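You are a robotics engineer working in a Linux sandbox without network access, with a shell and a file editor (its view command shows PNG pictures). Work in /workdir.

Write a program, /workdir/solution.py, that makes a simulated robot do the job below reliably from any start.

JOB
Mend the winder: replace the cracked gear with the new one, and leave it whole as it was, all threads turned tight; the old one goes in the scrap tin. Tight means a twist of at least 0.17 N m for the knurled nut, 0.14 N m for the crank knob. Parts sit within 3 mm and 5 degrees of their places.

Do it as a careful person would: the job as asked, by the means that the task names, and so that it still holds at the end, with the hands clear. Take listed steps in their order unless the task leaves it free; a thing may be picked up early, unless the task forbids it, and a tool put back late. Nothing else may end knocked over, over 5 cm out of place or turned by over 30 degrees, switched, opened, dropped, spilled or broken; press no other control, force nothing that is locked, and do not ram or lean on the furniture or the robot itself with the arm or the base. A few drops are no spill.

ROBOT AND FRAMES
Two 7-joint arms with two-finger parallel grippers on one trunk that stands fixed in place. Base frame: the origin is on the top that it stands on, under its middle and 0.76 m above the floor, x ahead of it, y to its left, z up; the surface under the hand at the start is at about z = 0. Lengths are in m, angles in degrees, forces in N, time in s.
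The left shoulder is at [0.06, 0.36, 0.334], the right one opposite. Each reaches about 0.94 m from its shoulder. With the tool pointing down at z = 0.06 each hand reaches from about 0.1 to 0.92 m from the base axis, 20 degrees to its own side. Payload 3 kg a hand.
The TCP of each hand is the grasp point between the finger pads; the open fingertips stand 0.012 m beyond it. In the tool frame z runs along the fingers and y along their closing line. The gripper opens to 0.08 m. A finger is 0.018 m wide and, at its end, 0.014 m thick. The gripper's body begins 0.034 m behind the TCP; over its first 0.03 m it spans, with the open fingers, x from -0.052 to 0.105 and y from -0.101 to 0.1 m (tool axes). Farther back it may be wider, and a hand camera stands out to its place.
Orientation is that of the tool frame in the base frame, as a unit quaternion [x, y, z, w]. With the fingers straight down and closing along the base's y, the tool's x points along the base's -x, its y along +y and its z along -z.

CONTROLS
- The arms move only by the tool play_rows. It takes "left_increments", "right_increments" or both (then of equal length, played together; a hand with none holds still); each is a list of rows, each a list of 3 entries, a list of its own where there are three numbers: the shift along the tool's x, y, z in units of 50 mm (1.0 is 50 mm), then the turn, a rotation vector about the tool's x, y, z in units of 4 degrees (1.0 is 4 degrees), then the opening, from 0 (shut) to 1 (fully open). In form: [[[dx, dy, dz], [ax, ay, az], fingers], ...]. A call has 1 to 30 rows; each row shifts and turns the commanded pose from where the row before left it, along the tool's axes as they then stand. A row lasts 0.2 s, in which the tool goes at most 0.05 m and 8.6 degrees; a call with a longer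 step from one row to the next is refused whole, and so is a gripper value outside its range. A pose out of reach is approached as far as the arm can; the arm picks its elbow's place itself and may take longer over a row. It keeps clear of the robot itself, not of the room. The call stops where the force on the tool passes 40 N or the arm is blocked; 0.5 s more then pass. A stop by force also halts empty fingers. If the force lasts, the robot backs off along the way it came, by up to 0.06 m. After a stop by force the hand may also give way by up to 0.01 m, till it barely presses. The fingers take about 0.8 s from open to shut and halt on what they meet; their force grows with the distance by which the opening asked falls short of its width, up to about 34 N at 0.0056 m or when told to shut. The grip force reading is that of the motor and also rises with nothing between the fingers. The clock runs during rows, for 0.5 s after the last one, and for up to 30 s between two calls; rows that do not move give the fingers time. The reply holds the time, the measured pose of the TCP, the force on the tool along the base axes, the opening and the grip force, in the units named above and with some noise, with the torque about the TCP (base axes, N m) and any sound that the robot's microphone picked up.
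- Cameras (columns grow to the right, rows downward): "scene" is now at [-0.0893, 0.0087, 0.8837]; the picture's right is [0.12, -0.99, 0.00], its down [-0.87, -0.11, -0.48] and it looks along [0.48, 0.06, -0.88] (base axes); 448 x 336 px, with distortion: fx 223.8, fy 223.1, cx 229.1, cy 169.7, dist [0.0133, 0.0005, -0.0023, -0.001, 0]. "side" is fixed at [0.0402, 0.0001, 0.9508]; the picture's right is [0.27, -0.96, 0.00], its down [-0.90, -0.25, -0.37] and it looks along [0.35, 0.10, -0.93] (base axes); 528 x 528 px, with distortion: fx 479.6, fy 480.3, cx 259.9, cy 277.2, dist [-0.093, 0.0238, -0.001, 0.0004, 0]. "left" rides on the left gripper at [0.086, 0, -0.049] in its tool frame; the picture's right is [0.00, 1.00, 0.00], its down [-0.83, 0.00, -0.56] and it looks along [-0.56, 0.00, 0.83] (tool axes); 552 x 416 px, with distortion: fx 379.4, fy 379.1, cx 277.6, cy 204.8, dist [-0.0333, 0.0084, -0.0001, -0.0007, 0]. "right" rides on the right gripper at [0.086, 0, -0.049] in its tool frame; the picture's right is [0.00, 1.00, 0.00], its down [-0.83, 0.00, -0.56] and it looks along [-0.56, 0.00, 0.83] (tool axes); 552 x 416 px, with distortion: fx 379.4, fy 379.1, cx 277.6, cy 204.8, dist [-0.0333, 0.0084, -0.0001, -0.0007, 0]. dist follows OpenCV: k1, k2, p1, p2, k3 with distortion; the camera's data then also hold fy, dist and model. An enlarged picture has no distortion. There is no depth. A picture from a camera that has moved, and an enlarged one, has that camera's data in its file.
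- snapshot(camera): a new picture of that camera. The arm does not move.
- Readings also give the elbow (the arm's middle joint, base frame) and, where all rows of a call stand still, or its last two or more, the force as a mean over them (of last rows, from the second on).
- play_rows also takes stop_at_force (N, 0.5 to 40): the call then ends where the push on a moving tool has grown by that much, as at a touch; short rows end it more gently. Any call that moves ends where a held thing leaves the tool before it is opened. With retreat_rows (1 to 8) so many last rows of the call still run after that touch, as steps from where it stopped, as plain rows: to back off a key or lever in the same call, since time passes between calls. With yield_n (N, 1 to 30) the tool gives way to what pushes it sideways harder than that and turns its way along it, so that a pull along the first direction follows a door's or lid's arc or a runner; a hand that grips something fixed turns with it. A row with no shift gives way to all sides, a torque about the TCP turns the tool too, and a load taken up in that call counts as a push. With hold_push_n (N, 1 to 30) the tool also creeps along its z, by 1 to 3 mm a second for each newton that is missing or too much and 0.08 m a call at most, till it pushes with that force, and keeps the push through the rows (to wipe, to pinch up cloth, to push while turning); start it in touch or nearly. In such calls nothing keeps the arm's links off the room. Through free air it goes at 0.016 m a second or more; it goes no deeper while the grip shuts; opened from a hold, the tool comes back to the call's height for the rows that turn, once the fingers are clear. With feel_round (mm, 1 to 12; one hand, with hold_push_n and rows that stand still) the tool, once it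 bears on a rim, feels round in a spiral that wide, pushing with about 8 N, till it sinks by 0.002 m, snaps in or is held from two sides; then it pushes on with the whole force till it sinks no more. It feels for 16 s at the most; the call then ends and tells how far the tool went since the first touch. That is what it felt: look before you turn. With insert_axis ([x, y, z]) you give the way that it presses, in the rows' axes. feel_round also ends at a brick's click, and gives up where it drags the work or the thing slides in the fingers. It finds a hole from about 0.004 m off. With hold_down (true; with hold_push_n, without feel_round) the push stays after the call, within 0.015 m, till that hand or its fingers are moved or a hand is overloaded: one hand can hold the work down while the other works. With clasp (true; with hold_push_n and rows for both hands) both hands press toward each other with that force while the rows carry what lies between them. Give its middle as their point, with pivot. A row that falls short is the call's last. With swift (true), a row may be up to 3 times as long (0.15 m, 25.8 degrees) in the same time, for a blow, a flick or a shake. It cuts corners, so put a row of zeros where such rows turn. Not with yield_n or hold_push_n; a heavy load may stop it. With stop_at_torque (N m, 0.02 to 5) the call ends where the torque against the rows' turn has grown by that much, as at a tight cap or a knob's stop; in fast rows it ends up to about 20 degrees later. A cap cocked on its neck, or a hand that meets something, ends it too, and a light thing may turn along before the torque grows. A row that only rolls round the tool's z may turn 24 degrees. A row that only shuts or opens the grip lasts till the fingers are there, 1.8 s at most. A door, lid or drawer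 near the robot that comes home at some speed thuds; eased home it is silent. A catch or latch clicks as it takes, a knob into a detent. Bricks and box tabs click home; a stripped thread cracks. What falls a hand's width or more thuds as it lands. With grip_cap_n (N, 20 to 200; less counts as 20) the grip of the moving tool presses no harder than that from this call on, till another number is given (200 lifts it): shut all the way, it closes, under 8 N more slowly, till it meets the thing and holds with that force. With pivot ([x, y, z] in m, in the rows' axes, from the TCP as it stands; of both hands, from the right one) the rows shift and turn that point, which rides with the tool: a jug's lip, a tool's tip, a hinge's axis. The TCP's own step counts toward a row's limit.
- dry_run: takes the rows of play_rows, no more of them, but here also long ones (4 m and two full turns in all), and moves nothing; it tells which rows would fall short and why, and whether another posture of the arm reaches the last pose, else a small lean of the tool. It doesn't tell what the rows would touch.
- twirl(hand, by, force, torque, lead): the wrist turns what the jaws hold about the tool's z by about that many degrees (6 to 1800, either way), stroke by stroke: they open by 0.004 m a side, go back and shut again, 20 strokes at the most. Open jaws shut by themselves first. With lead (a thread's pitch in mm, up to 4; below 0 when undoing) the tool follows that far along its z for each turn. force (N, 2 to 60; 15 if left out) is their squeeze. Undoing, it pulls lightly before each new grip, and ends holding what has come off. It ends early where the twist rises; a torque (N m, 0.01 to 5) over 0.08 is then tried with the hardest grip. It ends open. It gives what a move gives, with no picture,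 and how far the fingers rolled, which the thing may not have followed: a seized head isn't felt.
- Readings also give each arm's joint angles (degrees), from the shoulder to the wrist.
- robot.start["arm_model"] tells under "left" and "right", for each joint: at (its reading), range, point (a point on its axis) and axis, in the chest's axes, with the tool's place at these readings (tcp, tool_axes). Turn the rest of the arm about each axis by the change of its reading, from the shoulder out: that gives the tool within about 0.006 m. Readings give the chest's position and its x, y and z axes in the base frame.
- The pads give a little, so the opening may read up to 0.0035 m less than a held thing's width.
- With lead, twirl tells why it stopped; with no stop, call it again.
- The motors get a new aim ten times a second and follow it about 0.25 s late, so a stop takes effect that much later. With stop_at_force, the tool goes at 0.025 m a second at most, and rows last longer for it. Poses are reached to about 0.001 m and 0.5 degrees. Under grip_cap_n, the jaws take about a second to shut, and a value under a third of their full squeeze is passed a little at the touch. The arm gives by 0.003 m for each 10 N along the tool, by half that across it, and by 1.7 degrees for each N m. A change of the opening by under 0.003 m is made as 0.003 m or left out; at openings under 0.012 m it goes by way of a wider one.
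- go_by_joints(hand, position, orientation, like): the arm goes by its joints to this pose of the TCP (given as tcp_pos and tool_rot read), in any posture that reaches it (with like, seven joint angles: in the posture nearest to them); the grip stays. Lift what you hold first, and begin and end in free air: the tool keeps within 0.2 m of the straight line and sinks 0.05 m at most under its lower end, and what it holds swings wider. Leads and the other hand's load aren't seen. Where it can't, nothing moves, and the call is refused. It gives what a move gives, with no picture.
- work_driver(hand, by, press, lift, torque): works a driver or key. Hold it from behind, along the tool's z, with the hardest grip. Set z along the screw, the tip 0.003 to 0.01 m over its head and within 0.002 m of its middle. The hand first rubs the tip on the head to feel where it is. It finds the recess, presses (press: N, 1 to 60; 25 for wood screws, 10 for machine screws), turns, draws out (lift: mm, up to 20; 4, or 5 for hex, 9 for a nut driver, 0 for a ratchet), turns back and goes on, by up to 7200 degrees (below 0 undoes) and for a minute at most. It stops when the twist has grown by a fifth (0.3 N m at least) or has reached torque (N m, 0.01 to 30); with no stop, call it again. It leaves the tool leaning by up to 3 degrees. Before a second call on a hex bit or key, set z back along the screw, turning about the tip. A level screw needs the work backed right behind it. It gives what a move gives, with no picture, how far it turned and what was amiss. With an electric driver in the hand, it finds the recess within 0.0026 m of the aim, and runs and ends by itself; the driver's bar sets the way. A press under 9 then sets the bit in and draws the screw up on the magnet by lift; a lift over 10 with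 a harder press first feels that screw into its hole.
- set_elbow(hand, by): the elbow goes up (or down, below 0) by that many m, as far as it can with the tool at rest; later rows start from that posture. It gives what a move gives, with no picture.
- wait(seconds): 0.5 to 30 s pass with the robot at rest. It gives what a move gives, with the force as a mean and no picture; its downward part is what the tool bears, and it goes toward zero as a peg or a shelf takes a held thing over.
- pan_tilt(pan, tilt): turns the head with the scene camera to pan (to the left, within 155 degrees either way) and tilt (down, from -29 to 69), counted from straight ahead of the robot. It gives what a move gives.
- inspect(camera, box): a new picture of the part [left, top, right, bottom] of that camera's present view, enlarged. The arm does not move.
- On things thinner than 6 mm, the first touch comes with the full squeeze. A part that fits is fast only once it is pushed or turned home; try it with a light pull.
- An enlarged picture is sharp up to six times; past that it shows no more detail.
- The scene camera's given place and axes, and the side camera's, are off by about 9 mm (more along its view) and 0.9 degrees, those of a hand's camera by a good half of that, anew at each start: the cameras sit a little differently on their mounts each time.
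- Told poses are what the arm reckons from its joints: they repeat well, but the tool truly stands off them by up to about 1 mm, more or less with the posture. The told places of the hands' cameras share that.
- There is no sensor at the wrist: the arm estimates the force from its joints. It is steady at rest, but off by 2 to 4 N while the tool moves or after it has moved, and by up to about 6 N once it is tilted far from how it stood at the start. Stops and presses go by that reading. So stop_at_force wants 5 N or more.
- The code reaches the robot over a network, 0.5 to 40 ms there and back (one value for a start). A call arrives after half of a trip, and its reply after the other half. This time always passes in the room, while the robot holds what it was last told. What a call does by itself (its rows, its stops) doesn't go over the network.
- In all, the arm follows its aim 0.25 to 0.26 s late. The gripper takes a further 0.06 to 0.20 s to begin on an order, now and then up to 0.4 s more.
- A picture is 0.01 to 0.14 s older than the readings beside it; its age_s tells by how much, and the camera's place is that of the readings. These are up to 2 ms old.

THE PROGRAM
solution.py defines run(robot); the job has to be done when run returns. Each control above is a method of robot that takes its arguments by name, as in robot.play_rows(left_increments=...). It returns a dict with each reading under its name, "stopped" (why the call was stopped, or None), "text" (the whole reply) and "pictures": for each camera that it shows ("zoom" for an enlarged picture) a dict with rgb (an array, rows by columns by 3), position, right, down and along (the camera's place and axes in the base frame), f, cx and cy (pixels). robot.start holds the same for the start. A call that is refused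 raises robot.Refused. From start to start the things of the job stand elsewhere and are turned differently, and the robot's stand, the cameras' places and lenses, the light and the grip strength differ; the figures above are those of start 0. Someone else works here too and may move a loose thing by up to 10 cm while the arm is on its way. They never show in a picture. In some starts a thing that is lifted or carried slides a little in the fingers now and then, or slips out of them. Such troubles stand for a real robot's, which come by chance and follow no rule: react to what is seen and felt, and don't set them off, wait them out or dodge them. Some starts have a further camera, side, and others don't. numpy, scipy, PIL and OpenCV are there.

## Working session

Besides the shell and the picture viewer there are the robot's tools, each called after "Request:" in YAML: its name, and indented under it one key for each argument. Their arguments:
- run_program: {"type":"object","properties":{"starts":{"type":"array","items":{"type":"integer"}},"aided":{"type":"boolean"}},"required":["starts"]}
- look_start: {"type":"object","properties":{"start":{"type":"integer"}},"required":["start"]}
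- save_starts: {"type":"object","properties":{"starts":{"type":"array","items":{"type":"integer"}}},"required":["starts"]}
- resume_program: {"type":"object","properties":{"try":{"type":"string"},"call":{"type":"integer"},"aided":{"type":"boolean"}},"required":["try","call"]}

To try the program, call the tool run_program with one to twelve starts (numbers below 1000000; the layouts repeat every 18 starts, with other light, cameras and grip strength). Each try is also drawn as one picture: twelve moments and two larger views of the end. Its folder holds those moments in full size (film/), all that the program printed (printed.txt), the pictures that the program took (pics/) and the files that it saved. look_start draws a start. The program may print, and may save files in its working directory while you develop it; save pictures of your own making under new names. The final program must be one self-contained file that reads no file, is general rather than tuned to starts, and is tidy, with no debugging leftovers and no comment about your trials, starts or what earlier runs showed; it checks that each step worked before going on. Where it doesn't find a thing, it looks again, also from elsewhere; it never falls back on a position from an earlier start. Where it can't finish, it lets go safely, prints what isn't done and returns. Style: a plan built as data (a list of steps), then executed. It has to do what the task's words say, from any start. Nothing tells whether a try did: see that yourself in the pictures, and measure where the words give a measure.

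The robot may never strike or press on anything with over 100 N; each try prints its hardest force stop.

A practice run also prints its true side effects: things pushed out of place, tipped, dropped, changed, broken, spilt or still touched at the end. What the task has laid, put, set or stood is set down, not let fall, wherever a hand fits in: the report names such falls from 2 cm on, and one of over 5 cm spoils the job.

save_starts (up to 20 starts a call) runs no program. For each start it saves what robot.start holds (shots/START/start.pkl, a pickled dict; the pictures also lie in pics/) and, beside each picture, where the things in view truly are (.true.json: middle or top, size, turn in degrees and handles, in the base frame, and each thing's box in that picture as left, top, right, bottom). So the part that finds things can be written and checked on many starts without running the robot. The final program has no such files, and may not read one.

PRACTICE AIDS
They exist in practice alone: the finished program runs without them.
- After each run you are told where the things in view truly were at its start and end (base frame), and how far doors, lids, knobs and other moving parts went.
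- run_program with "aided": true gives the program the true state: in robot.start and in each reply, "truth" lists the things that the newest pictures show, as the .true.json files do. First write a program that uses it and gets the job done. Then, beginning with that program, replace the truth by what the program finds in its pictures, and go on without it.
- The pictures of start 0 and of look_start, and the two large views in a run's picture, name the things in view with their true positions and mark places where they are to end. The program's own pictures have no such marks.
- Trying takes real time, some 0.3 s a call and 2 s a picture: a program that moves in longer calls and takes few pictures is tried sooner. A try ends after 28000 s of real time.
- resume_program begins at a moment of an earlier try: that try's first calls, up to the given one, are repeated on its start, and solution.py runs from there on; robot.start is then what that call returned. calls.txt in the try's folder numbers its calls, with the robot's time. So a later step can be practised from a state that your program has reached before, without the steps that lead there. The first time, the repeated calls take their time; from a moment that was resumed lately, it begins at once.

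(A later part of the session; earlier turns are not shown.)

```bash
cd /workdir; cut -c1-520 runs/014_start7/printed.txt | head -70
```

```text
 rt2 t 2.9 [0.3299, 0.6005, 0.3994] y-0.0 t-0.1 e [-0.1  0.5 -0.6] F [1.5, 0.5, 0.0] M [0.25, -0.04, 0.0] op 0.0801 0.1 
 rt4 t 5.8 [0.3301, -0.0501, 0.2493] y90.3 t-0.1 e [ 0.1 -0.1 -0.7] F [2.0, 0.2, -0.7] M [0.06, 0.34, 0.05] op 0.0801 0.1 
{'stopped': None, 'text': 'every row is in reach', 'every row is in reach': '', 'truth': [{'name': 'large gear', 'centre': [0.305, 0.08, 0.047], 'size': [0.097, 0.097, 0.045], 'yaw': -90.0, 'tilt': 0, 'foot_top_z': [0.024, 0.069]}, {'name': 'new gear', 'centre': [0.168, -0.124, 0.018], 'size': [0.055, 0.054, 0.02], 'yaw': 7.0, 'tilt': 0, 'foot_top_z': [0.008, 0.029]}, {'name': 'bridge plate', 'centre': [0.305, 0.13, 0.051], 'size': [0.296, 0.036, 0.01], 'yaw': -90.0, 'tilt': 0, 'foot_top_z': [0.046, 0.056]}, {'name
{'stopped': None, 'text': 'right hand would fall short: row 3, 4, 5, 6 (row 3: joint 2, 4 at its end (1 is at the shoulder); short by 0.051 m and 0.0 degrees; no clear posture reaches the last pose from here)', 'right hand would fall short': 'row 3, 4, 5, 6 (row 3: joint 2, 4 at its end (1 is at the shoulder); short by 0.051 m and 0.0 degrees; no clear posture reaches the last pose from here)', 'truth': [{'name': 'large gear', 'centre': [0.305, 0.08, 0.047], 'size': [0.097, 0.097, 0.045], 'yaw': -90.0, 'tilt': 0, '
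yaw 0 0
       0.13 -0.28 right hand would fall short: row 3, 4, 5, 6 (row 3: joint 2, 4 at its end (1 is at the shoulder); short by 0.072 m and 19.0 degrees; no clear posture reaches the last pose from here)
       0.13 -0.22 right hand would fall short: row 2, 3, 4, 5 (row 2: joint 2, 4 at its end (1 is at the shoulder); short by 0.014 m and 4.0 degrees; no clear posture reaches the last pose from here)
       0.13 -0.16 right hand would fall short: row 3, 4, 5 (row 3: joint 2, 4 at its end (1 is at the shoulder); short by 0.062 m and 22.0 degrees; another posture of the arm reaches the last pose)
       0.13 -0.1 every row is in reach
       0.13 0 right hand would fall short: row 5 (row 5: the arm would meet the robot's body; short by 0.012 m and 0.0 degrees; no clear posture reaches the last pose from here; it does with the tool turned by [-11.0, 11.0, 0.0] degrees about the base axes)
       0.13 0.2 right hand would fall short: row 4, 5, 6 (row 4: the arm would meet the other arm; short by 0.02 m and 5.0 degrees; no clear posture reaches the last pose from here; it does with the tool turned by [21.0, 21.0, 0.0] degrees about the base axes)
   0.13 X X X . X . X
       0.16 -0.22 right hand would fall short: row 2, 3, 4, 5 (row 2: joint 4 at its end (1 is at the shoulder); short by 0.006 m and 2.0 degrees; no clear posture reaches the last pose from here; it does with the tool turned by [-11.0, 11.0, 0.0] degrees about the base axes)
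       0.16 -0.16 right hand would fall short: row 3, 4, 5 (row 3: joint 4 at its end (1 is at the shoulder); short by 0.046 m and 17.0 degrees; another posture of the arm reaches the last pose)
       0.16 0.2 right hand would fall short: row 5, 6 (row 5: the arm would meet the robot's body; short by 0.027 m and 0.0 degrees; no clear posture reaches the last pose from here; it does with the tool turned by [-11.0, 11.0, 0.0] degrees about the base axes)
   0.16 X X X . . . X
       0.19 -0.28 right hand would fall short: row 2, 3, 4, 5 (row 2: joint 4 at its end (1 is at the shoulder); short by 0.02 m and 6.0 degrees; no clear posture reaches the last pose from here)
   0.19 X X X . . . .
       0.22 -0.16 right hand would fall short: row 3 (row 3: joint 4 at its end (1 is at the shoulder); short by 0.005 m and 2.0 degrees; another posture of the arm reaches the last pose)
   0.22 X X X . . . .
yaw 90 0
       0.13 -0.16 right hand would fall short: row 3, 4, 5 (row 3: joint 2, 4 at its end (1 is at the shoulder); short by 0.062 m and 0.0 degrees; another posture of the arm reaches the last pose)
       0.13 0.2 right hand would fall short: row 4, 5, 6 (row 4: the arm would meet the other arm; short by 0.02 m and 0.0 degrees; another posture of the arm reaches the last pose)
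   0.13 X X X . X . X
       0.16 -0.16 right hand would fall short: row 3, 4, 5 (row 3: joint 4 at its end (1 is at the shoulder); short by 0.045 m and 0.0 degrees; another posture of the arm reaches the last pose)
   0.16 X X X . . . .
       0.19 -0.16 right hand would fall short: row 3, 4, 5 (row 3: joint 4 at its end (1 is at the shoulder); short by 0.03 m and 0.0 degrees; another posture of the arm reaches the last pose)
   0.19 X X X . . . .
   0.22 X X X . . . .
yaw 180 0
       0.13 -0.1 right hand would fall short: row 5 (row 5: the arm would meet the robot's body; short by 0.009 m and 0.0 degrees; another posture of the arm reaches the last pose)
   0.13 X X X X . . X
   0.16 X X X . . . X
   0.19 X X X . . . .
       0.22 -0.28 right hand would fall short: row 2, 3, 4, 5 (row 2: joint 4 at its end (1 is at the shoulder); short by 0.006 m and 2.0 degrees; another posture of the arm reaches the last pose)
   0.22 X X X . . . .
yaw 50 -15
       0.13 -0.28 right hand would fall short: row 2, 3, 4, 5, 6 (row 2: joint 4 at its end (1 is at the shoulder); short by 0.017 m and 2.0 degrees; no clear posture reaches the last pose from here)
   0.13 X X X X . . X
       0.16 -0.1 right hand would fall short: row 3, 4 (row 3: joint 4 at its end (1 is at the shoulder); short by 0.042 m and 8.0 degrees; another posture of the arm reaches the last pose)
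   0.16 X X X X . . X
   0.19 X X X X . . .
   0.22 X X X . . . .
yaw 50 15
       0.13 -0.22 right hand would fall short: row 3, 4, 5 (row 3: joint 2, 4 at its end (1 is at the shoulder); short by 0.061 m and 9.0 degrees; no clear posture reaches the last pose from here; it does with the tool turned by [-29.0, -2.0, 5.0] degrees about the base axes)
       0.13 0.2 right hand would fall short: row 4, 5, 6 (row 4: the arm would meet the other arm; short by 0.024 m and 3.0 degrees; no clear posture reaches the last pose from here; it does with the tool turned by [29.0, 2.0, -5.0] degrees about the base axes)
   0.13 X X . . . . X
   0.16 X X . . . . X
       0.19 -0.28 right hand would fall short: row 3, 4, 5 (row 3: joint 2, 4 at its end (1 is at the shoulder); short by 0.072 m and 10.0 degrees; no clear posture reaches the last pose from here; it does with the tool turned by [-23.0, 19.0, 0.0] degrees about the base axes)
   0.19 X X . . . . X
   0.22 X . . . . . .
```

```bash
cd /workdir; ls; ls src dev runs
```

```text
dev
pics
runs
shots
solution.py
src
start0
v
dev:
dims.py
e1.py
e10.py
e11.py
e12.py
e2.py
e3.py
e4.py
e5.py
e6.py
e7.py
e8.py
e9.py
geo.py
lib0.py
lib1.py
mont.py
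mount0.npy
mount8.npy
t1.py
t2.py
t3.py
t4.py
t5.py
vis.py

runs:
002_start0
003_start0
004_start0
005_start0
006_start0
007_start0
007_start8
008_start0
009_start0
010_start0
011_start0
012_start0
012_start11
012_start5
013_start7
014_start7

src:
10_geometry.py
20_shapes.py
30_vision.py
```

```bash
cd /workdir; cat src/10_geometry.py src/20_shapes.py
```

```text
"""Mend the wool winder: take it apart, change the cracked gear and build it up again.

The right hand does the work. Every part is found by fitting the edges of its shape to pictures
from the hand's camera, whose mount is first calibrated on the winder itself. Shapes are given in
millimetres; all else is in metres, degrees and newtons.
"""
from dataclasses import dataclass, field

import cv2
import numpy as np
from scipy.optimize import least_squares
from scipy.spatial.transform import Rotation

MM = 0.001
UP = np.array([0.0, 0.0, 1.0])


class Trouble(Exception):
    """A step did not go as it should."""


# ---------------------------------------------------------------- frames

def frame(x=0.0, y=0.0, z=0.0, yaw=0.0):
    pose = np.eye(4)
    pose[:3, :3] = Rotation.from_euler("z", yaw, degrees=True).as_matrix()
    pose[:3, 3] = x, y, z
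    return pose


def tool_frame(position, yaw, tilt=0.0):
    """The tool pointing down, turned by yaw about the vertical and leaning about its closing line."""
    pose = frame(*position, yaw)
    pose[:3, :3] = pose[:3, :3] @ Rotation.from_euler("y", 180 + tilt, degrees=True).as_matrix()
    return pose


def moved(pose, points):
    return np.asarray(points) @ pose[:3, :3].T + pose[:3, 3]


def nudged(pose, change, about=(0.0, 0.0, 0.0)):
    """The pose shifted by change[:3] and turned by change[3:] (degrees) about a point, in its own axes."""
    step = np.eye(4)
    step[:3, :3] = Rotation.from_rotvec(change[3:], degrees=True).as_matrix()
    step[:3, 3] = about - step[:3, :3] @ about + change[:3]
    return pose @ step


def inverse(pose):
    return np.linalg.inv(pose)


def place_of(pose):
    return pose[:3, 3].copy()


def yaw_of(pose):
    return np.degrees(np.arctan2(pose[1, 0], pose[0, 0]))


def lean_of(pose):
    return np.degrees(np.arccos(np.clip(pose[2, 2], -1, 1)))


def wrapped(angle, period=360.0):
    return (angle + period / 2) % period - period / 2


def apart(one, other):
    """The level distance between two poses."""
    return np.linalg.norm(one[:2, 3] - other[:2, 3])


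# ---------------------------------------------------------------- shapes

def polar(radii, angles):
    return np.stack([radii * np.cos(np.radians(angles)), radii * np.sin(np.radians(angles))], -1)


AROUND = polar(1.0, (np.arange(0, 360, 90)[:, None] + np.linspace(0.01, 89.99, 31)).ravel())


class Solid:
    """An upright body: an oblong core, or just an axis, padded by a radius that changes with height.

    levels are (height, radius) from the bottom up. rims are the levels that show as edges, flanks
    tells whether the silhouette does, and a hole has edges but no substance.
    """

    def __init__(self, *levels, core=(0, 0), at=(0, 0), rims=(), flanks=True, hole=False):
        self.heights, self.radii = np.array(levels, float).T * MM
        self.half, self.at = np.array(core) * MM / 2, np.array(at) * MM
        self.rims, self.flanks, self.hole = [k % len(levels) for k in rims], flanks and not hole, hole
        self.rings = [self.ring(height, radius, 0.8 * MM) for height, radius in zip(self.heights, self.radii)]

    def outline(self, radius):
        return np.sign(AROUND) * self.half + AROUND * radius

    def beyond(self, flat):
        """How far level points lie outside the core."""
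        over = np.abs(flat) - self.half
        return np.linalg.norm(np.maximum(over, 0), axis=1) + np.minimum(over.max(1), 0)

    def ring(self, height, radius, spacing):
        """Evenly spaced points round the body at one level, and the ring's direction at each."""
        outline = self.outline(radius)
        sides = np.roll(outline, -1, 0) - outline
        lengths = np.linalg.norm(sides, axis=1)
        ends = np.cumsum(lengths)
        count = int(np.clip(ends[-1] / spacing, 16, 300))
        marks = (np.arange(count) + 0.5) / count * ends[-1]
        side = np.searchsorted(ends, marks)
        ways = sides[side] / lengths[side, None]
        points = outline[side] + ways * (marks - ends[side] + lengths[side])[:, None] + self.at
        return np.c_[points, np.full(count, height)], np.c_[ways, np.zeros(count)]

    def holds(self, points, margin=0.0):
        """Which points lie in the body, grown by margin."""
        flat, height = points[:, :2] - self.at, points[:, 2]
        inside = (height > self.heights[0] - margin) & (height < self.heights[-1] + margin) & (not self.hole)
        inside[inside] = self.beyond(flat[inside]) < np.interp(height[inside], self.heights, self.radii) + margin
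        return inside

    def edges(self, eye):
        """Points and directions of the rims, and of the silhouette as seen from eye."""
        found = [self.rings[k] for k in self.rims]
        if not self.flanks:
            return found
        rises, flares = np.r_[0, np.diff(self.heights), 0], np.r_[1, np.diff(self.radii), -1]

        def facing(band, points, outward):
            sight = eye - points
            return (sight[:, :2] * outward).sum(1) * rises[band] > sight[:, 2] * flares[band]

        for k, (points, ways) in enumerate(self.rings):
            outward = ways[:, 1::-1] * [1, -1]
            turns = (facing(k, points, outward) != facing(k + 1, points, outward)) & (k not in self.rims)
            found.append((points[turns], ways[turns]))
        outlines = [np.c_[self.outline(radius) + self.at, np.full(len(AROUND), height)]
                    for height, radius in zip(self.heights, self.radii)]
        for band, (low, high) in enumerate(zip(outlines, outlines[1:]), 1):
            front = facing(band, low, AROUND)
            for k in np.flatnonzero(front != np.roll(front, 1)):
                rise = high[k] - low[k]
                count = int(np.clip(np.linalg.norm(rise) / (0.8 * MM), 1, 50))
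                found.append((low[k] + rise * ((np.arange(count) + 0.5) / count)[:, None],
                              np.tile(rise / np.linalg.norm(rise), (count, 1))))
        return found

    def skin(self):
        """Points all over the body's sides."""
        heights = np.union1d(self.heights, np.arange(self.heights[0], self.heights[-1], 6 * MM))
        return np.vstack([self.ring(height, np.interp(height, self.heights, self.radii), 5 * MM)[0]
                          for height in heights])


class Toothed(Solid):
    """A gear's disc, with a tooth at the given angle."""

    def __init__(self, count, angle):
        radii = (1.75 * count + np.array([-3.9, 0.2, 3.2])) * MM
        spans = np.degrees(np.array([6.1, 4.4, 1.9]) * MM / radii) / 2
        self.angles = (angle + np.arange(count)[:, None] * 360 / count + np.r_[-spans, spans[::-1]]).ravel()
        self.reaches = np.tile(np.r_[radii, radii[::-1]], count)
        super().__init__((0, 0), (10, 0), rims=(0, 1), flanks=False)

    def outline(self, radius):
        return polar(self.reaches, self.angles)

    def beyond(self, flat):
        angles = np.degrees(np.arctan2(flat[:, 1], flat[:, 0]))
        return np.hypot(*flat.T) - np.interp(angles, self.angles, self.reaches, period=360)


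def block(low, high, core, **options):
    return Solid((low, 0), (high, 0), core=core, **options)


def bore(radius, height, at=(0, 0)):
    return Solid((height - 1, radius), (height, radius), at=at, rims=(-1,), hole=True)


def within(scene, points, margin=0.0):
    """Which points lie in any body of a scene, a list of (shape, pose)."""
    inside = np.zeros(len(points), bool)
    for shape, pose in scene:
        local = moved(inverse(pose), points)
        for solid in shape:
            inside |= solid.holds(local, margin)
    return inside


# ---------------------------------------------------------------- shapes of the things

STUD_V, CRANK_V, IDLER_V, CONE_V = 132, -50, 21, 64


def stud(v, low, high, tip=2.0):
    return Solid((low, 3), (high - 1.6, 3), (high, tip), at=(0, v), rims=(-1,))


def shafted(teeth):
    return [Toothed(teeth, 0), Solid((10, 10.5), (31.5, 10.5), (32, 10), rims=(-1,)),
            Solid((32, 0.3), (44.8, 0.3), core=(13.4, 13.4), rims=(-1,))]


BASE = [Solid((0, 0.1), (0.4, 1.5), (1.5, 2.6), (3, 3), (13, 3), (14.5, 2.6), (15.6, 1.5), (16, 0.1), core=(109, 304)),
        Solid((16, 10), (38, 10), at=(0, -STUD_V), rims=(-1,)), Solid((16, 10), (38, 10), at=(0, STUD_V), rims=(-1,)),
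        stud(-STUD_V, 38, 58.3), stud(STUD_V, 38, 58.3), stud(CRANK_V, 61, 71.1), stud(IDLER_V, 16, 36, 1.5)]
YARN_ROD = [Solid((16, 2), (122, 2), at=(50, 145)), Solid((122, 2), (142, 2), core=(0, 16), at=(50, 145))]
PLATE = [block(0, 10, (36, 296), rims=(0, 1)), bore(11.3, 10, (0, CRANK_V)), bore(11.3, 10, (0, CONE_V)),
         bore(3.75, 10, (0, -STUD_V)), bore(3.75, 10, (0, STUD_V))]
NUT = [Solid((0, 12.1), (1.2, 12.5), (10.7, 12.5), (11.9, 11.85), rims=(-1,)), bore(3.35, 11.9)]
KNOB = [Solid((0, 12.1), (1.2, 12.4), (10.7, 12.4), (11.9, 11.85), (15.8, 10.5), rims=(-2, -1))]
CRANK = [Solid((0, 16), (12.7, 16), rims=(-1,)), block(11.7, 12.7, (15, 15), rims=(-1,), hole=True),
         Solid((1.9, 0.5), (3.9, 2.5), (9, 2.5), (11, 0.5), core=(10.6, 45), at=(0, -37)),
         Solid((11, 4.9), (30.4, 9.3), (36.3, 10.4), (46.5, 7.5), (48, 5.8), at=(0, -53.3))]
CONE = [Solid((0, 14), (15, 14), flanks=False), Solid((15, 40), (18, 40), rims=(-1,)),
        Solid((18, 20.8), (93, 17.2), (95.5, 14.7))]
GEAR = [Toothed(14, 90), Solid((10, 10.2), (19.7, 10.2), (20.5, 9.6), rims=(-1,)), bore(3.4, 20.5)]
LARGE_GEAR = shafted(26)
SMALL_GEAR = [*shafted(10), bore(3.4, 44.8)]
TIN = [Solid((0, 8), (3, 11), (20, 11.5), (22, 10.5), core=(77, 77))]
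```

```bash
cd /workdir; cat src/30_vision.py
```

```text
# ---------------------------------------------------------------- pictures

class View:
    """A picture with the pose of its camera; mount corrects the told pose of a hand's camera."""

    def __init__(self, picture, tool=None, mount=np.zeros(6), clutter=()):
        self.rgb = np.asarray(picture["rgb"], np.float32)
        self.focal = np.array([picture["f"], picture.get("fy", picture["f"])])
        self.centre = np.array([picture["cx"], picture["cy"]])
        self.lens = np.array(picture.get("dist", np.zeros(5)))
        self.told = np.eye(4)
        self.told[:3, :3] = Rotation.from_matrix(
            np.array([picture["right"], picture["down"], picture["along"]]).T).as_matrix()
        self.told[:3, 3] = picture["position"]
        self.tool = self.told if tool is None else tool
        self.clutter = list(clutter)
        self.pose = self.mounted(mount)

    def mounted(self, mount):
        on_tool = inverse(self.tool) @ self.told
        return nudged(self.tool, mount, place_of(on_tool)) @ on_tool

    def pixels(self, points, camera=None):
        local = moved(inverse(self.pose if camera is None else camera), points)
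        flat = local[..., :2] / np.maximum(local[..., 2:], 0.01)
        if self.lens.any():
            square = np.minimum((flat ** 2).sum(-1, keepdims=True), 4)
            k1, k2, p1, p2 = self.lens[:4]
            flat = flat * (1 + k1 * square + k2 * square ** 2 + 2 * flat @ [[p2], [p1]]) + square * [p2, p1]
        return flat * self.focal + self.centre

    def shows(self, pixels, border=3):
        return ((pixels >= border) & (pixels < np.array(self.rgb.shape[1::-1]) - border - 1)).all(-1)

    def sharpness(self, point):
        """Pixels to a metre at that point."""
        return self.focal[0] / max(moved(inverse(self.pose), point)[2], 0.02)

    def hidden(self, points, scene):
        ways = place_of(self.pose) - points
        ways /= np.linalg.norm(ways, axis=1, keepdims=True)
        steps = np.r_[0.7, 1.5:12:1.5, 12:190:2.5] * MM
        path = points[:, None] + ways[:, None] * steps[:, None]
        inside = within([*scene, *self.clutter], path.reshape(-1, 3), -0.1 * MM)
        return inside.reshape(len(points), len(steps)).any(1)

    def edges(self, shape, pose, most=700):
        """The edge points of a shape that this picture should show, and their directions."""
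        eye = moved(inverse(pose), place_of(self.pose))
        points, ways = (np.vstack(each) for each in zip(*[e for solid in shape for e in solid.edges(eye)]))
        keep = np.flatnonzero(self.shows(self.pixels(moved(pose, points))))
        keep = keep[np.linspace(0, len(keep) - 1, min(len(keep), most)).astype(int)]
        keep = keep[~self.hidden(moved(pose, points[keep]), [(shape, pose)])]
        return points[keep], ways[keep]

    def normals(self, pose, points, ways):
        pixels = self.pixels(moved(pose, points))
        along = self.pixels(moved(pose, points + ways * 0.1 * MM)) - pixels
        along /= np.linalg.norm(along, axis=1, keepdims=True) + 1e-9
        return pixels, along[:, ::-1] * [1, -1]

    def colours(self, pixels):
        grid = np.asarray(pixels, np.float32)
        return cv2.remap(self.rgb, grid.reshape(len(grid), -1, 2), None, cv2.INTER_LINEAR,
                         borderMode=cv2.BORDER_REPLICATE).reshape(grid.shape[:-1] + (3,))

    def nearest_edges(self, pixels, normals, span):
        """For each point, how far along its normal the best edge lies (pixels), and its contrast."""
        offsets = np.arange(-np.ceil(span) - 2, np.ceil(span) + 2.1, 0.5)
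        line = pixels[:, None] + offsets[:, None] * normals[:, None]
        beside = normals[:, None, ::-1] * [1, -1]
        profile = np.mean([self.colours(line + k * beside) for k in (-2, -1, 0, 1, 2)], 0)
        profile = (profile[:, :-2] + 2 * profile[:, 1:-1] + profile[:, 2:]) / 4
        slope, offsets = np.linalg.norm(profile[:, 2:] - profile[:, :-2], axis=2), offsets[2:-2]
        before, here, after = slope[:, :-2], slope[:, 1:-1], slope[:, 2:]
        merit = np.sqrt(here) * ((here >= before) & (here > after)) * np.exp(-(offsets[1:-1] / span) ** 2)
        best = np.arange(len(pixels)), merit.argmax(1)
        bend = np.minimum(before[best] - 2 * here[best] + after[best], -1e-6)
        fine = np.clip((before[best] - after[best]) / (2 * bend), -0.5, 0.5)
        return offsets[1:-1][best[1]] + 0.5 * fine, here[best] * (merit[best] > 0)

    def edge_maps(self, spread):
        """How much of an edge there is near each pixel, for eight directions of its normal."""
        smooth = cv2.GaussianBlur(self.rgb, (0, 0), 1.0)
        across, down = (cv2.Sobel(smooth, cv2.CV_32F, *order, scale=1 / 8) for order in ((1, 0), (0, 1)))
        slopes = [np.linalg.norm(across * x + down * y, axis=2)
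                  for x, y in polar(1.0, np.arange(8) * 22.5).astype(np.float32)]
        maps = [np.maximum(slopes[k] - slopes[k - 4], 0) for k in range(8)]
        return np.stack([cv2.GaussianBlur(each / (each + 4), (0, 0), spread) for each in maps])


RESTING = np.array([0.02, 0.02, 0.0003, 0.05, 0.05, 20])
EDGE_CONTRAST = 2.5


def capture(view, shape, pose, reach, turns=(0,)):
    """The level shift within reach, and the turn, that lay a shape best on the picture's edges."""
    step = reach / 10
    maps = view.edge_maps(max(0.6 * step * view.sharpness(place_of(pose)), 1.0))
    shifts = np.stack(np.meshgrid(*[np.arange(-10, 11) * step] * 2, [0]), -1).reshape(-1, 3)
    best_merit, best = -np.inf, pose
    for turn in turns:
        trial = pose @ frame(yaw=turn)
        points, ways = view.edges(shape, trial, 400)
        if len(points) < 15:
            continue
        normals = view.normals(trial, points, ways)[1]
        layer = np.rint(np.degrees(np.arctan2(normals[:, 1], normals[:, 0])) / 22.5).astype(int) % 8
        pixels = view.pixels(moved(trial, points) + shifts[:, None])
        shown = view.shows(pixels, 0)
        column, row = np.moveaxis(np.rint(pixels).astype(int) * shown[..., None], -1, 0)
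        merits = np.where(shown, maps[layer, row, column], 0).mean(1)
        if merits.max() > best_merit:
            best_merit, best = merits.max(), frame(*shifts[merits.argmax()]) @ trial
    return best


def pair_up(view, shape, pose, span):
    """Model edge points with the picture's edges within span (m) of them."""
    points, ways = view.edges(shape, pose)
    if len(points) < 15:
        return None
    pixels, normals = view.normals(pose, points, ways)
    scale = view.sharpness(moved(pose, points.mean(0)))
    offsets, contrast = view.nearest_edges(pixels, normals, max(span * scale, 1.5))
    tolerance = max(0.3 * span * scale, 0.5)
    weights = contrast ** 2 / (contrast ** 2 + (2 * EDGE_CONTRAST) ** 2)
    support = np.mean((contrast > EDGE_CONTRAST) & (np.abs(offsets) < max(0.3 * MM * scale, 0.8)))
    return points, normals, (pixels * normals).sum(1) + offsets, weights, tolerance, support


def misfit(view, pairs, pose, camera=None):
    points, normals, goals, weights, tolerance, _ = pairs
    errors = ((view.pixels(moved(pose, points), camera) * normals).sum(1) - goals) / tolerance
    return np.sign(errors) * np.sqrt(weights * np.log1p(errors ** 2) / 2)


def refine(views, shape, pose, freedom=RESTING, spans=(1.5, 1.0, 0.6, 0.4)):
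    """Fit a shape's pose to the edges in some views; freedom is how far it may give in its six ways.

    Returns the pose, and the share of the shape's edges that the pictures bear out.
    """
    change = np.zeros(6)
    for span in spans:
        paired = [(view, pair_up(view, shape, nudged(pose, change * freedom), span * MM)) for view in views]
        paired = [(view, pairs) for view, pairs in paired if pairs]
        if not paired:
            return pose, 0.0

        def errors(trial):
            return np.concatenate([trial] + [misfit(*each, nudged(pose, trial * freedom)) for each in paired])

        change = least_squares(errors, change, x_scale="jac", max_nfev=15).x
    pose = nudged(pose, change * freedom)
    paired = [pairs for pairs in (pair_up(view, shape, pose, 0.4 * MM) for view in views) if pairs]
    return pose, np.mean([pairs[-1] for pairs in paired] or [0.0])


MOUNT_FREEDOM = np.array([0.005, 0.005, 0.005, 0.6, 0.6, 0.6])
WINDER_FREEDOM = np.array([0.02, 0.02, 0.002, 0.1, 0.1, 5])


def calibrate(views, shape, pose):
    """The correction of the camera's mount, with the pose of one shape that all views show."""
    guesses = [refine([view], shape, capture(view, shape, pose, 0.012, (-1.5, 0, 1.5)),
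                      np.array([0.02, 0.02, 0.01, 0.5, 0.5, 5]))[0] for view in views]
    freedom, change = np.r_[WINDER_FREEDOM, MOUNT_FREEDOM], np.zeros(12)
    for span, give in ((0.8, 12), (1.2, 1), (0.8, 1), (0.5, 1), (0.4, 1)):
        paired = [(view, pair_up(view, shape, guess, span * MM)) for view, guess in zip(views, guesses)]
        paired = [(view, pairs) for view, pairs in paired if pairs]

        def errors(trial):
            shift, mount = np.split(trial * freedom, 2)
            return np.concatenate([trial] + [
                misfit(view, (*pairs[:4], pairs[4] * give, 0), nudged(pose, shift), view.mounted(mount))
                for view, pairs in paired])

        change = least_squares(errors, change, x_scale="jac", max_nfev=25).x
        shift, mount = np.split(change * freedom, 2)
        guesses = [nudged(pose, shift)] * len(views)
        for view in views:
            view.pose = view.mounted(mount)
    return mount, guesses[0], np.median([pairs[-1] for _, pairs in paired] or [0.0])
```

```bash
cd /workdir; cat dev/lib1.py; cat dev/vis.py; cat dev/dims.py
```

```text
import numpy as np, cv2, pickle, time
from scipy.spatial.transform import Rotation as Rot
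T0=time.time()
def attitude(yaw=0.0, tilt=0.0):
    return Rot.from_euler('z', yaw, degrees=True) * Rot.from_quat([0,1,0,0]) * Rot.from_euler('y', tilt, degrees=True)
def wrap(a,p=360.): return (a+p/2)%p-p/2
class Short(Exception): pass
class Arm:
    def __init__(s, robot, hand):
        s.r=robot; s.h=hand; s.last=robot.start
        s.grip=0.0 if s.last[hand+'_grip_force']>10 else min(0.08,s.last[hand+'_opening'])
        j=s.last[hand+'_joint angles']
        s.yaw=(j[0]+j[2]-j[6]) if hand=='right' else 0.
        s.rebase(); s.rows=[]; s.err=np.zeros(3)
        if abs(s.tilt)<0.6: s.tilt=0; s.cR=attitude(s.yaw)
    def rd(s,k): return s.last[s.h+'_'+k]
    @property
    def p(s): return np.array(s.rd('tcp_pos'))
    @property
    def R(s): return Rot.from_quat(s.rd('tool_rot'))
    @property
    def F(s): return np.array(s.rd('contact_force'))
    @property
    def M(s): return np.array(s.rd('moment'))
    def angles(s):
        m=s.R.as_matrix(); y=np.degrees(np.arctan2(-m[0,1],m[1,1])); j=s.rd('joint angles'); g=(45-j[6]) if s.h=='right' else j[6]-15; y=g+wrap(y-g)
        return y,(attitude(y).inv()*s.R).as_rotvec(degrees=True)[1]
    def rebase(s):
        s.cp=s.p; s.cR=s.R; s.yaw,s.tilt=s.angles()
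    def show(s, tag=''):
        print(tag,'rt%.0f'%(time.time()-T0),'t',s.last['time'], s.rd('tcp_pos'),'y%.1f t%.1f'%s.angles(), 'e',np.round(1000*s.err,1),'F',s.rd('contact_force'),'M',s.rd('moment'),'op',s.rd('opening'),s.rd('grip_force'),'STOP' if s.last['stopped'] else '')
    def to(s,p=None,yaw=None,tilt=None,step=0.024,turn=None,grip=None):
        p=s.cp if p is None else np.array(p,float); yaw=s.yaw if yaw is None else yaw; tilt=s.tilt if tilt is None else tilt
        if grip is not None: s.grip=grip
        slack=(attitude(s.yaw,s.tilt).inv()*s.cR).as_rotvec()
        if turn is None: turn=20. if abs(tilt)+abs(s.tilt)<0.01 and np.linalg.norm(slack)<1e-4 and np.linalg.norm(p-s.cp)<0.001 else 8.
        n=max(1,int(np.ceil(max(np.linalg.norm(p-s.cp)/step,(np.hypot(yaw-s.yaw,tilt-s.tilt)+np.degrees(np.linalg.norm(slack)))/turn)-1e-6)))
        p0=s.cp
        for k in range(1,n+1):
            f=k/n; q=p0+(p-p0)*f; R=attitude(s.yaw+(yaw-s.yaw)*f,s.tilt+(tilt-s.tilt)*f)*Rot.from_rotvec(slack*(1-f))
            s.rows.append([np.round(s.cR.inv().apply(q-s.cp)/0.05,6).tolist(),np.round((s.cR.inv()*R).as_rotvec(degrees=True)/4,6).tolist(),s.grip/0.08])
            s.cp=q; s.cR=R
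        s.yaw=yaw; s.tilt=tilt
        return s
    def by(s,dz,**k): return s.to(s.cp+[0,0,dz],**k)
    def hold(s,n=1,grip=None):
        if grip is not None: s.grip=grip
        s.rows+=[[[0,0,0],[0,0,0],s.grip/0.08]]*n; return s
    def play(s,free=True,**kw):
        rows,s.rows=s.rows,[]
        for i in range(0,len(rows),30):
            s.last=s.r.play_rows(**{s.h+'_increments':rows[i:i+30]}, **kw)
            if s.last['stopped']: break
        s.err=s.p-s.cp; off=np.degrees((s.R*s.cR.inv()).magnitude())
        if s.last['stopped']:
            if off>1: s.rebase()
            s.cp=s.p
            if 'stop_at_force' not in kw and 'stop_at_torque' not in kw: s.show('HALT'); print(s.last['stopped']); raise Short()
        elif free:
            if np.linalg.norm(s.err)>0.006 or off>2: s.show('SHORT'); print(s.last['text']); raise Short()
            s.cp=s.cp+0.6*s.err
        return s
CAM=np.array([[0,1,0],[-0.8266,0,-0.5628],[-0.5628,0,0.8266]]).T
def zoom_at(A, P, half=0.03):
    p=A.p+A.R.apply([0.086,0,-0.049]); M=A.R.as_matrix()@CAM
    q=M.T@(np.array(P)-p); u=277.6+379.4*q[0]/q[2]; v=204.8+379.1*q[1]/q[2]; h=min(200,379*half/q[2])
    u=min(max(u,h),552-h); v=min(max(v,h),416-h)
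    return A.r.inspect(camera=A.h, box=[int(u-h),int(v-h),int(u+h),int(v+h)])
def keep(name,A,rep):
    pic=dict(list(rep['pictures'].values())[0]); cv2.imwrite(name+'.png',pic.pop('rgb')[:,:,::-1])
    pic['tcp']=A.p; pic['rot']=A.rd('tool_rot'); pic['opening']=A.rd('opening'); pic['truth']=rep.get('truth')
    pickle.dump(pic,open(name+'.pkl','wb')); return rep
def view(A,name,P,half,yaw=0,h=0.11,tilt=0):
    R=attitude(yaw,tilt); d=R.apply(CAM[:,2]); cam=np.array(P)-d*(h+0.049)/-d[2]
    A.to(cam-R.apply([0.086,0,-0.049]),yaw,tilt).hold(1).play()
    return keep(name,A,zoom_at(A,P,half))
def extra(rep):
    ks=[l for l in rep['text'].split('\n') if not l.startswith(('left_','right_','chest','head','time','right joints','left joints'))]
    if ks: print('   TXT',[k[:170] for k in ks])
def truth(rep,*names):
    for t in rep.get('truth') or []:
        if any(n in t['name'] for n in names): print('   TRUE',t['name'],t.get('centre'),t.get('size'),t.get('yaw'),t.get('tilt'),t.get('foot_top_z'))
def tpos(rep,name):
    return [np.array(t['centre']) for t in rep['truth'] if t['name']==name][0]
import sys,glob,pickle,time,os
exec(''.join(open(f).read() for f in sorted(glob.glob('/workdir/src/[123]*.py'))))
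def load(f,mount=np.zeros(6)):
    f=f.replace('.png',''); p=pickle.load(open(f+'.pkl','rb')); p['rgb']=cv2.imread(f+'.png')[:,:,::-1]
    T=np.eye(4); T[:3,:3]=Rotation.from_quat(p['rot']).as_matrix(); T[:3,3]=p['tcp']
    v=View(p,T,mount); v.name=f; v.truth=p.get('truth'); v.opening=p['opening']; return v
def draw(v,items,k=2,gamma=0.7):
    im=cv2.resize((255*(v.rgb[:,:,::-1]/255)**gamma).astype(np.uint8),None,fx=k,fy=k,interpolation=cv2.INTER_CUBIC)
    for j,(shape,pose) in enumerate(items):
        pts,ways=v.edges(shape,pose,3000)
        for p in v.pixels(moved(pose,pts)):
            q=(p+0.5)*k-0.5; cv2.circle(im,(int(round(q[0]*8)),int(round(q[1]*8))),11,[(0,255,0),(0,255,255),(255,0,255),(255,255,0)][j%4],-1,cv2.LINE_AA,3)
    cv2.putText(im,getattr(v,'name','')[-28:],(3,16),0,0.6,(0,255,255),1)
    return im
def sheet(ims,out,cols=2,w=None):
    if w: ims=[cv2.resize(i,(w,int(w*416/552)),interpolation=cv2.INTER_AREA) for i in ims]
    h,w=min(i.shape[0] for i in ims),min(i.shape[1] for i in ims); ims=[i[:h,:w] for i in ims]
    while len(ims)%cols: ims.append(np.zeros_like(ims[0]))
    cv2.imwrite(out,np.vstack([np.hstack(ims[r:r+cols]) for r in range(0,len(ims),cols)]))
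def show(T): return 'xyz %s yaw %.2f lean %.2f'%(np.round(T[:3,3]*1000,2),yaw_of(T),lean_of(T))
np.set_printoptions(suppress=True,linewidth=160)
exec(open('/workdir/dev/vis.py').read())
M={0:np.load('/workdir/dev/mount0.npy'),8:np.load('/workdir/dev/mount8.npy')}
def L(n):
    r,f=n.split('/'); st=8 if r.endswith('b') else 0
    return load(f'/workdir/runs/{int(r.rstrip("b")):03d}_start{st}/{f}',M[st])
def fingers(v):
    o=v.opening*1000/2+0.5
    return [([block(-40,12.5,(19,30),at=(0,s*(o+15))) for s in(-1,1)],v.tool)]
def costs(v,shape,pose,span):
    pts,ways=v.edges(shape,pose,1200); px,n=v.normals(pose,pts,ways); sc=v.sharpness(moved(pose,pts.mean(0)))
    off,c=v.nearest_edges(px,n,max(span*MM*sc,1.5)); return pts,px+n*off[:,None],n,c**2/(c**2+25),sc
def fitdims(make,d0,cases,spans=(1.5,1.5,1,1,.7,.5,.4),prior=2.0,freedom=np.array([.02,.02,.0002,.1,.1,20]),capt=0.004,turns=(0,)):
    names=list(d0); d0=np.array([d0[k] for k in names],float); d=d0.copy(); mk=lambda d: make(**dict(zip(names,d)))
    poses=[capture(c[0],mk(d),c[1],capt,turns) for c in cases]; fr=[c[2] if len(c)>2 else freedom for c in cases]; X=[np.zeros(6) for c in cases]
    for span in spans:
        rows=[];rhs=[];n=len(d); shape=mk(d); alts=[mk(d+np.eye(n)[k]*0.1) for k in range(n)]
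        for j,c in enumerate(cases):
            v=c[0]; P=nudged(poses[j],X[j]*fr[j]); pts,goal,nr,w,sc=costs(v,shape,P,span)
            px=v.pixels(moved(P,pts)); e=((goal-px)*nr).sum(1)/sc/MM
            J=np.zeros((len(pts),n+6*len(cases))); eye=moved(inverse(P),place_of(v.pose))
            from scipy.spatial import cKDTree
            for k,a in enumerate(alts):
                ap,aw=(np.vstack(x) for x in zip(*[e_ for s in a for e_ in s.edges(eye)]))
                i=cKDTree(ap).query(pts)[1]; dl=ap[i]-pts; dl-=aw[i]*(dl*aw[i]).sum(1)[:,None]
                J[:,k]=np.clip(((v.pixels(moved(P,pts+dl))-px)*nr).sum(1)/sc/MM/0.1,-3,3)
            for k in range(6):
                J[:,n+6*j+k]=((v.pixels(moved(nudged(poses[j],(X[j]+np.eye(6)[k]*1e-3)*fr[j]),pts))-px)*nr).sum(1)/sc/MM/1e-3
            tol=max(.3*span,.5/sc/MM); ww=np.sqrt(w/(1+(e/tol)**2))/tol/2
            rows.append(J*ww[:,None]); rhs.append(e*ww)
        N=n+6*len(cases); rows.append(np.diag(np.r_[np.full(n,1/prior),np.ones(N-n)])); rhs.append(np.r_[(d0-d)/prior,-np.concatenate(X)])
        s=np.linalg.lstsq(np.vstack(rows),np.concatenate(rhs),rcond=None)[0]; d+=s[:n]; X=[x+s[n+6*j:n+6*j+6] for j,x in enumerate(X)]
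    print({k:round(float(x),2) for k,x in zip(names,d)}); shape=mk(d); out=[]
    for j,c in enumerate(cases):
        P=nudged(poses[j],X[j]*fr[j]); pr=pair_up(c[0],shape,P,.4*MM); print('   ',c[0].name[-22:],show(P),'sup %.2f'%pr[-1]); out.append(draw(c[0],[(shape,P)]))
    return out
W=frame(.355,.1795,.0083); w=lambda u,v,z,yaw=0: W@frame(u*MM,v*MM,z*MM,yaw)
FREE=np.array([.02,.02,.02,3,3,20])
def hand(v,dz,yaw=0):
    v.clutter+=fingers(v); return (v,frame(*(v.tool[:3,3]-[0,0,dz*MM]),yaw),np.array([.002,.002,.001,1,1,10]))
```

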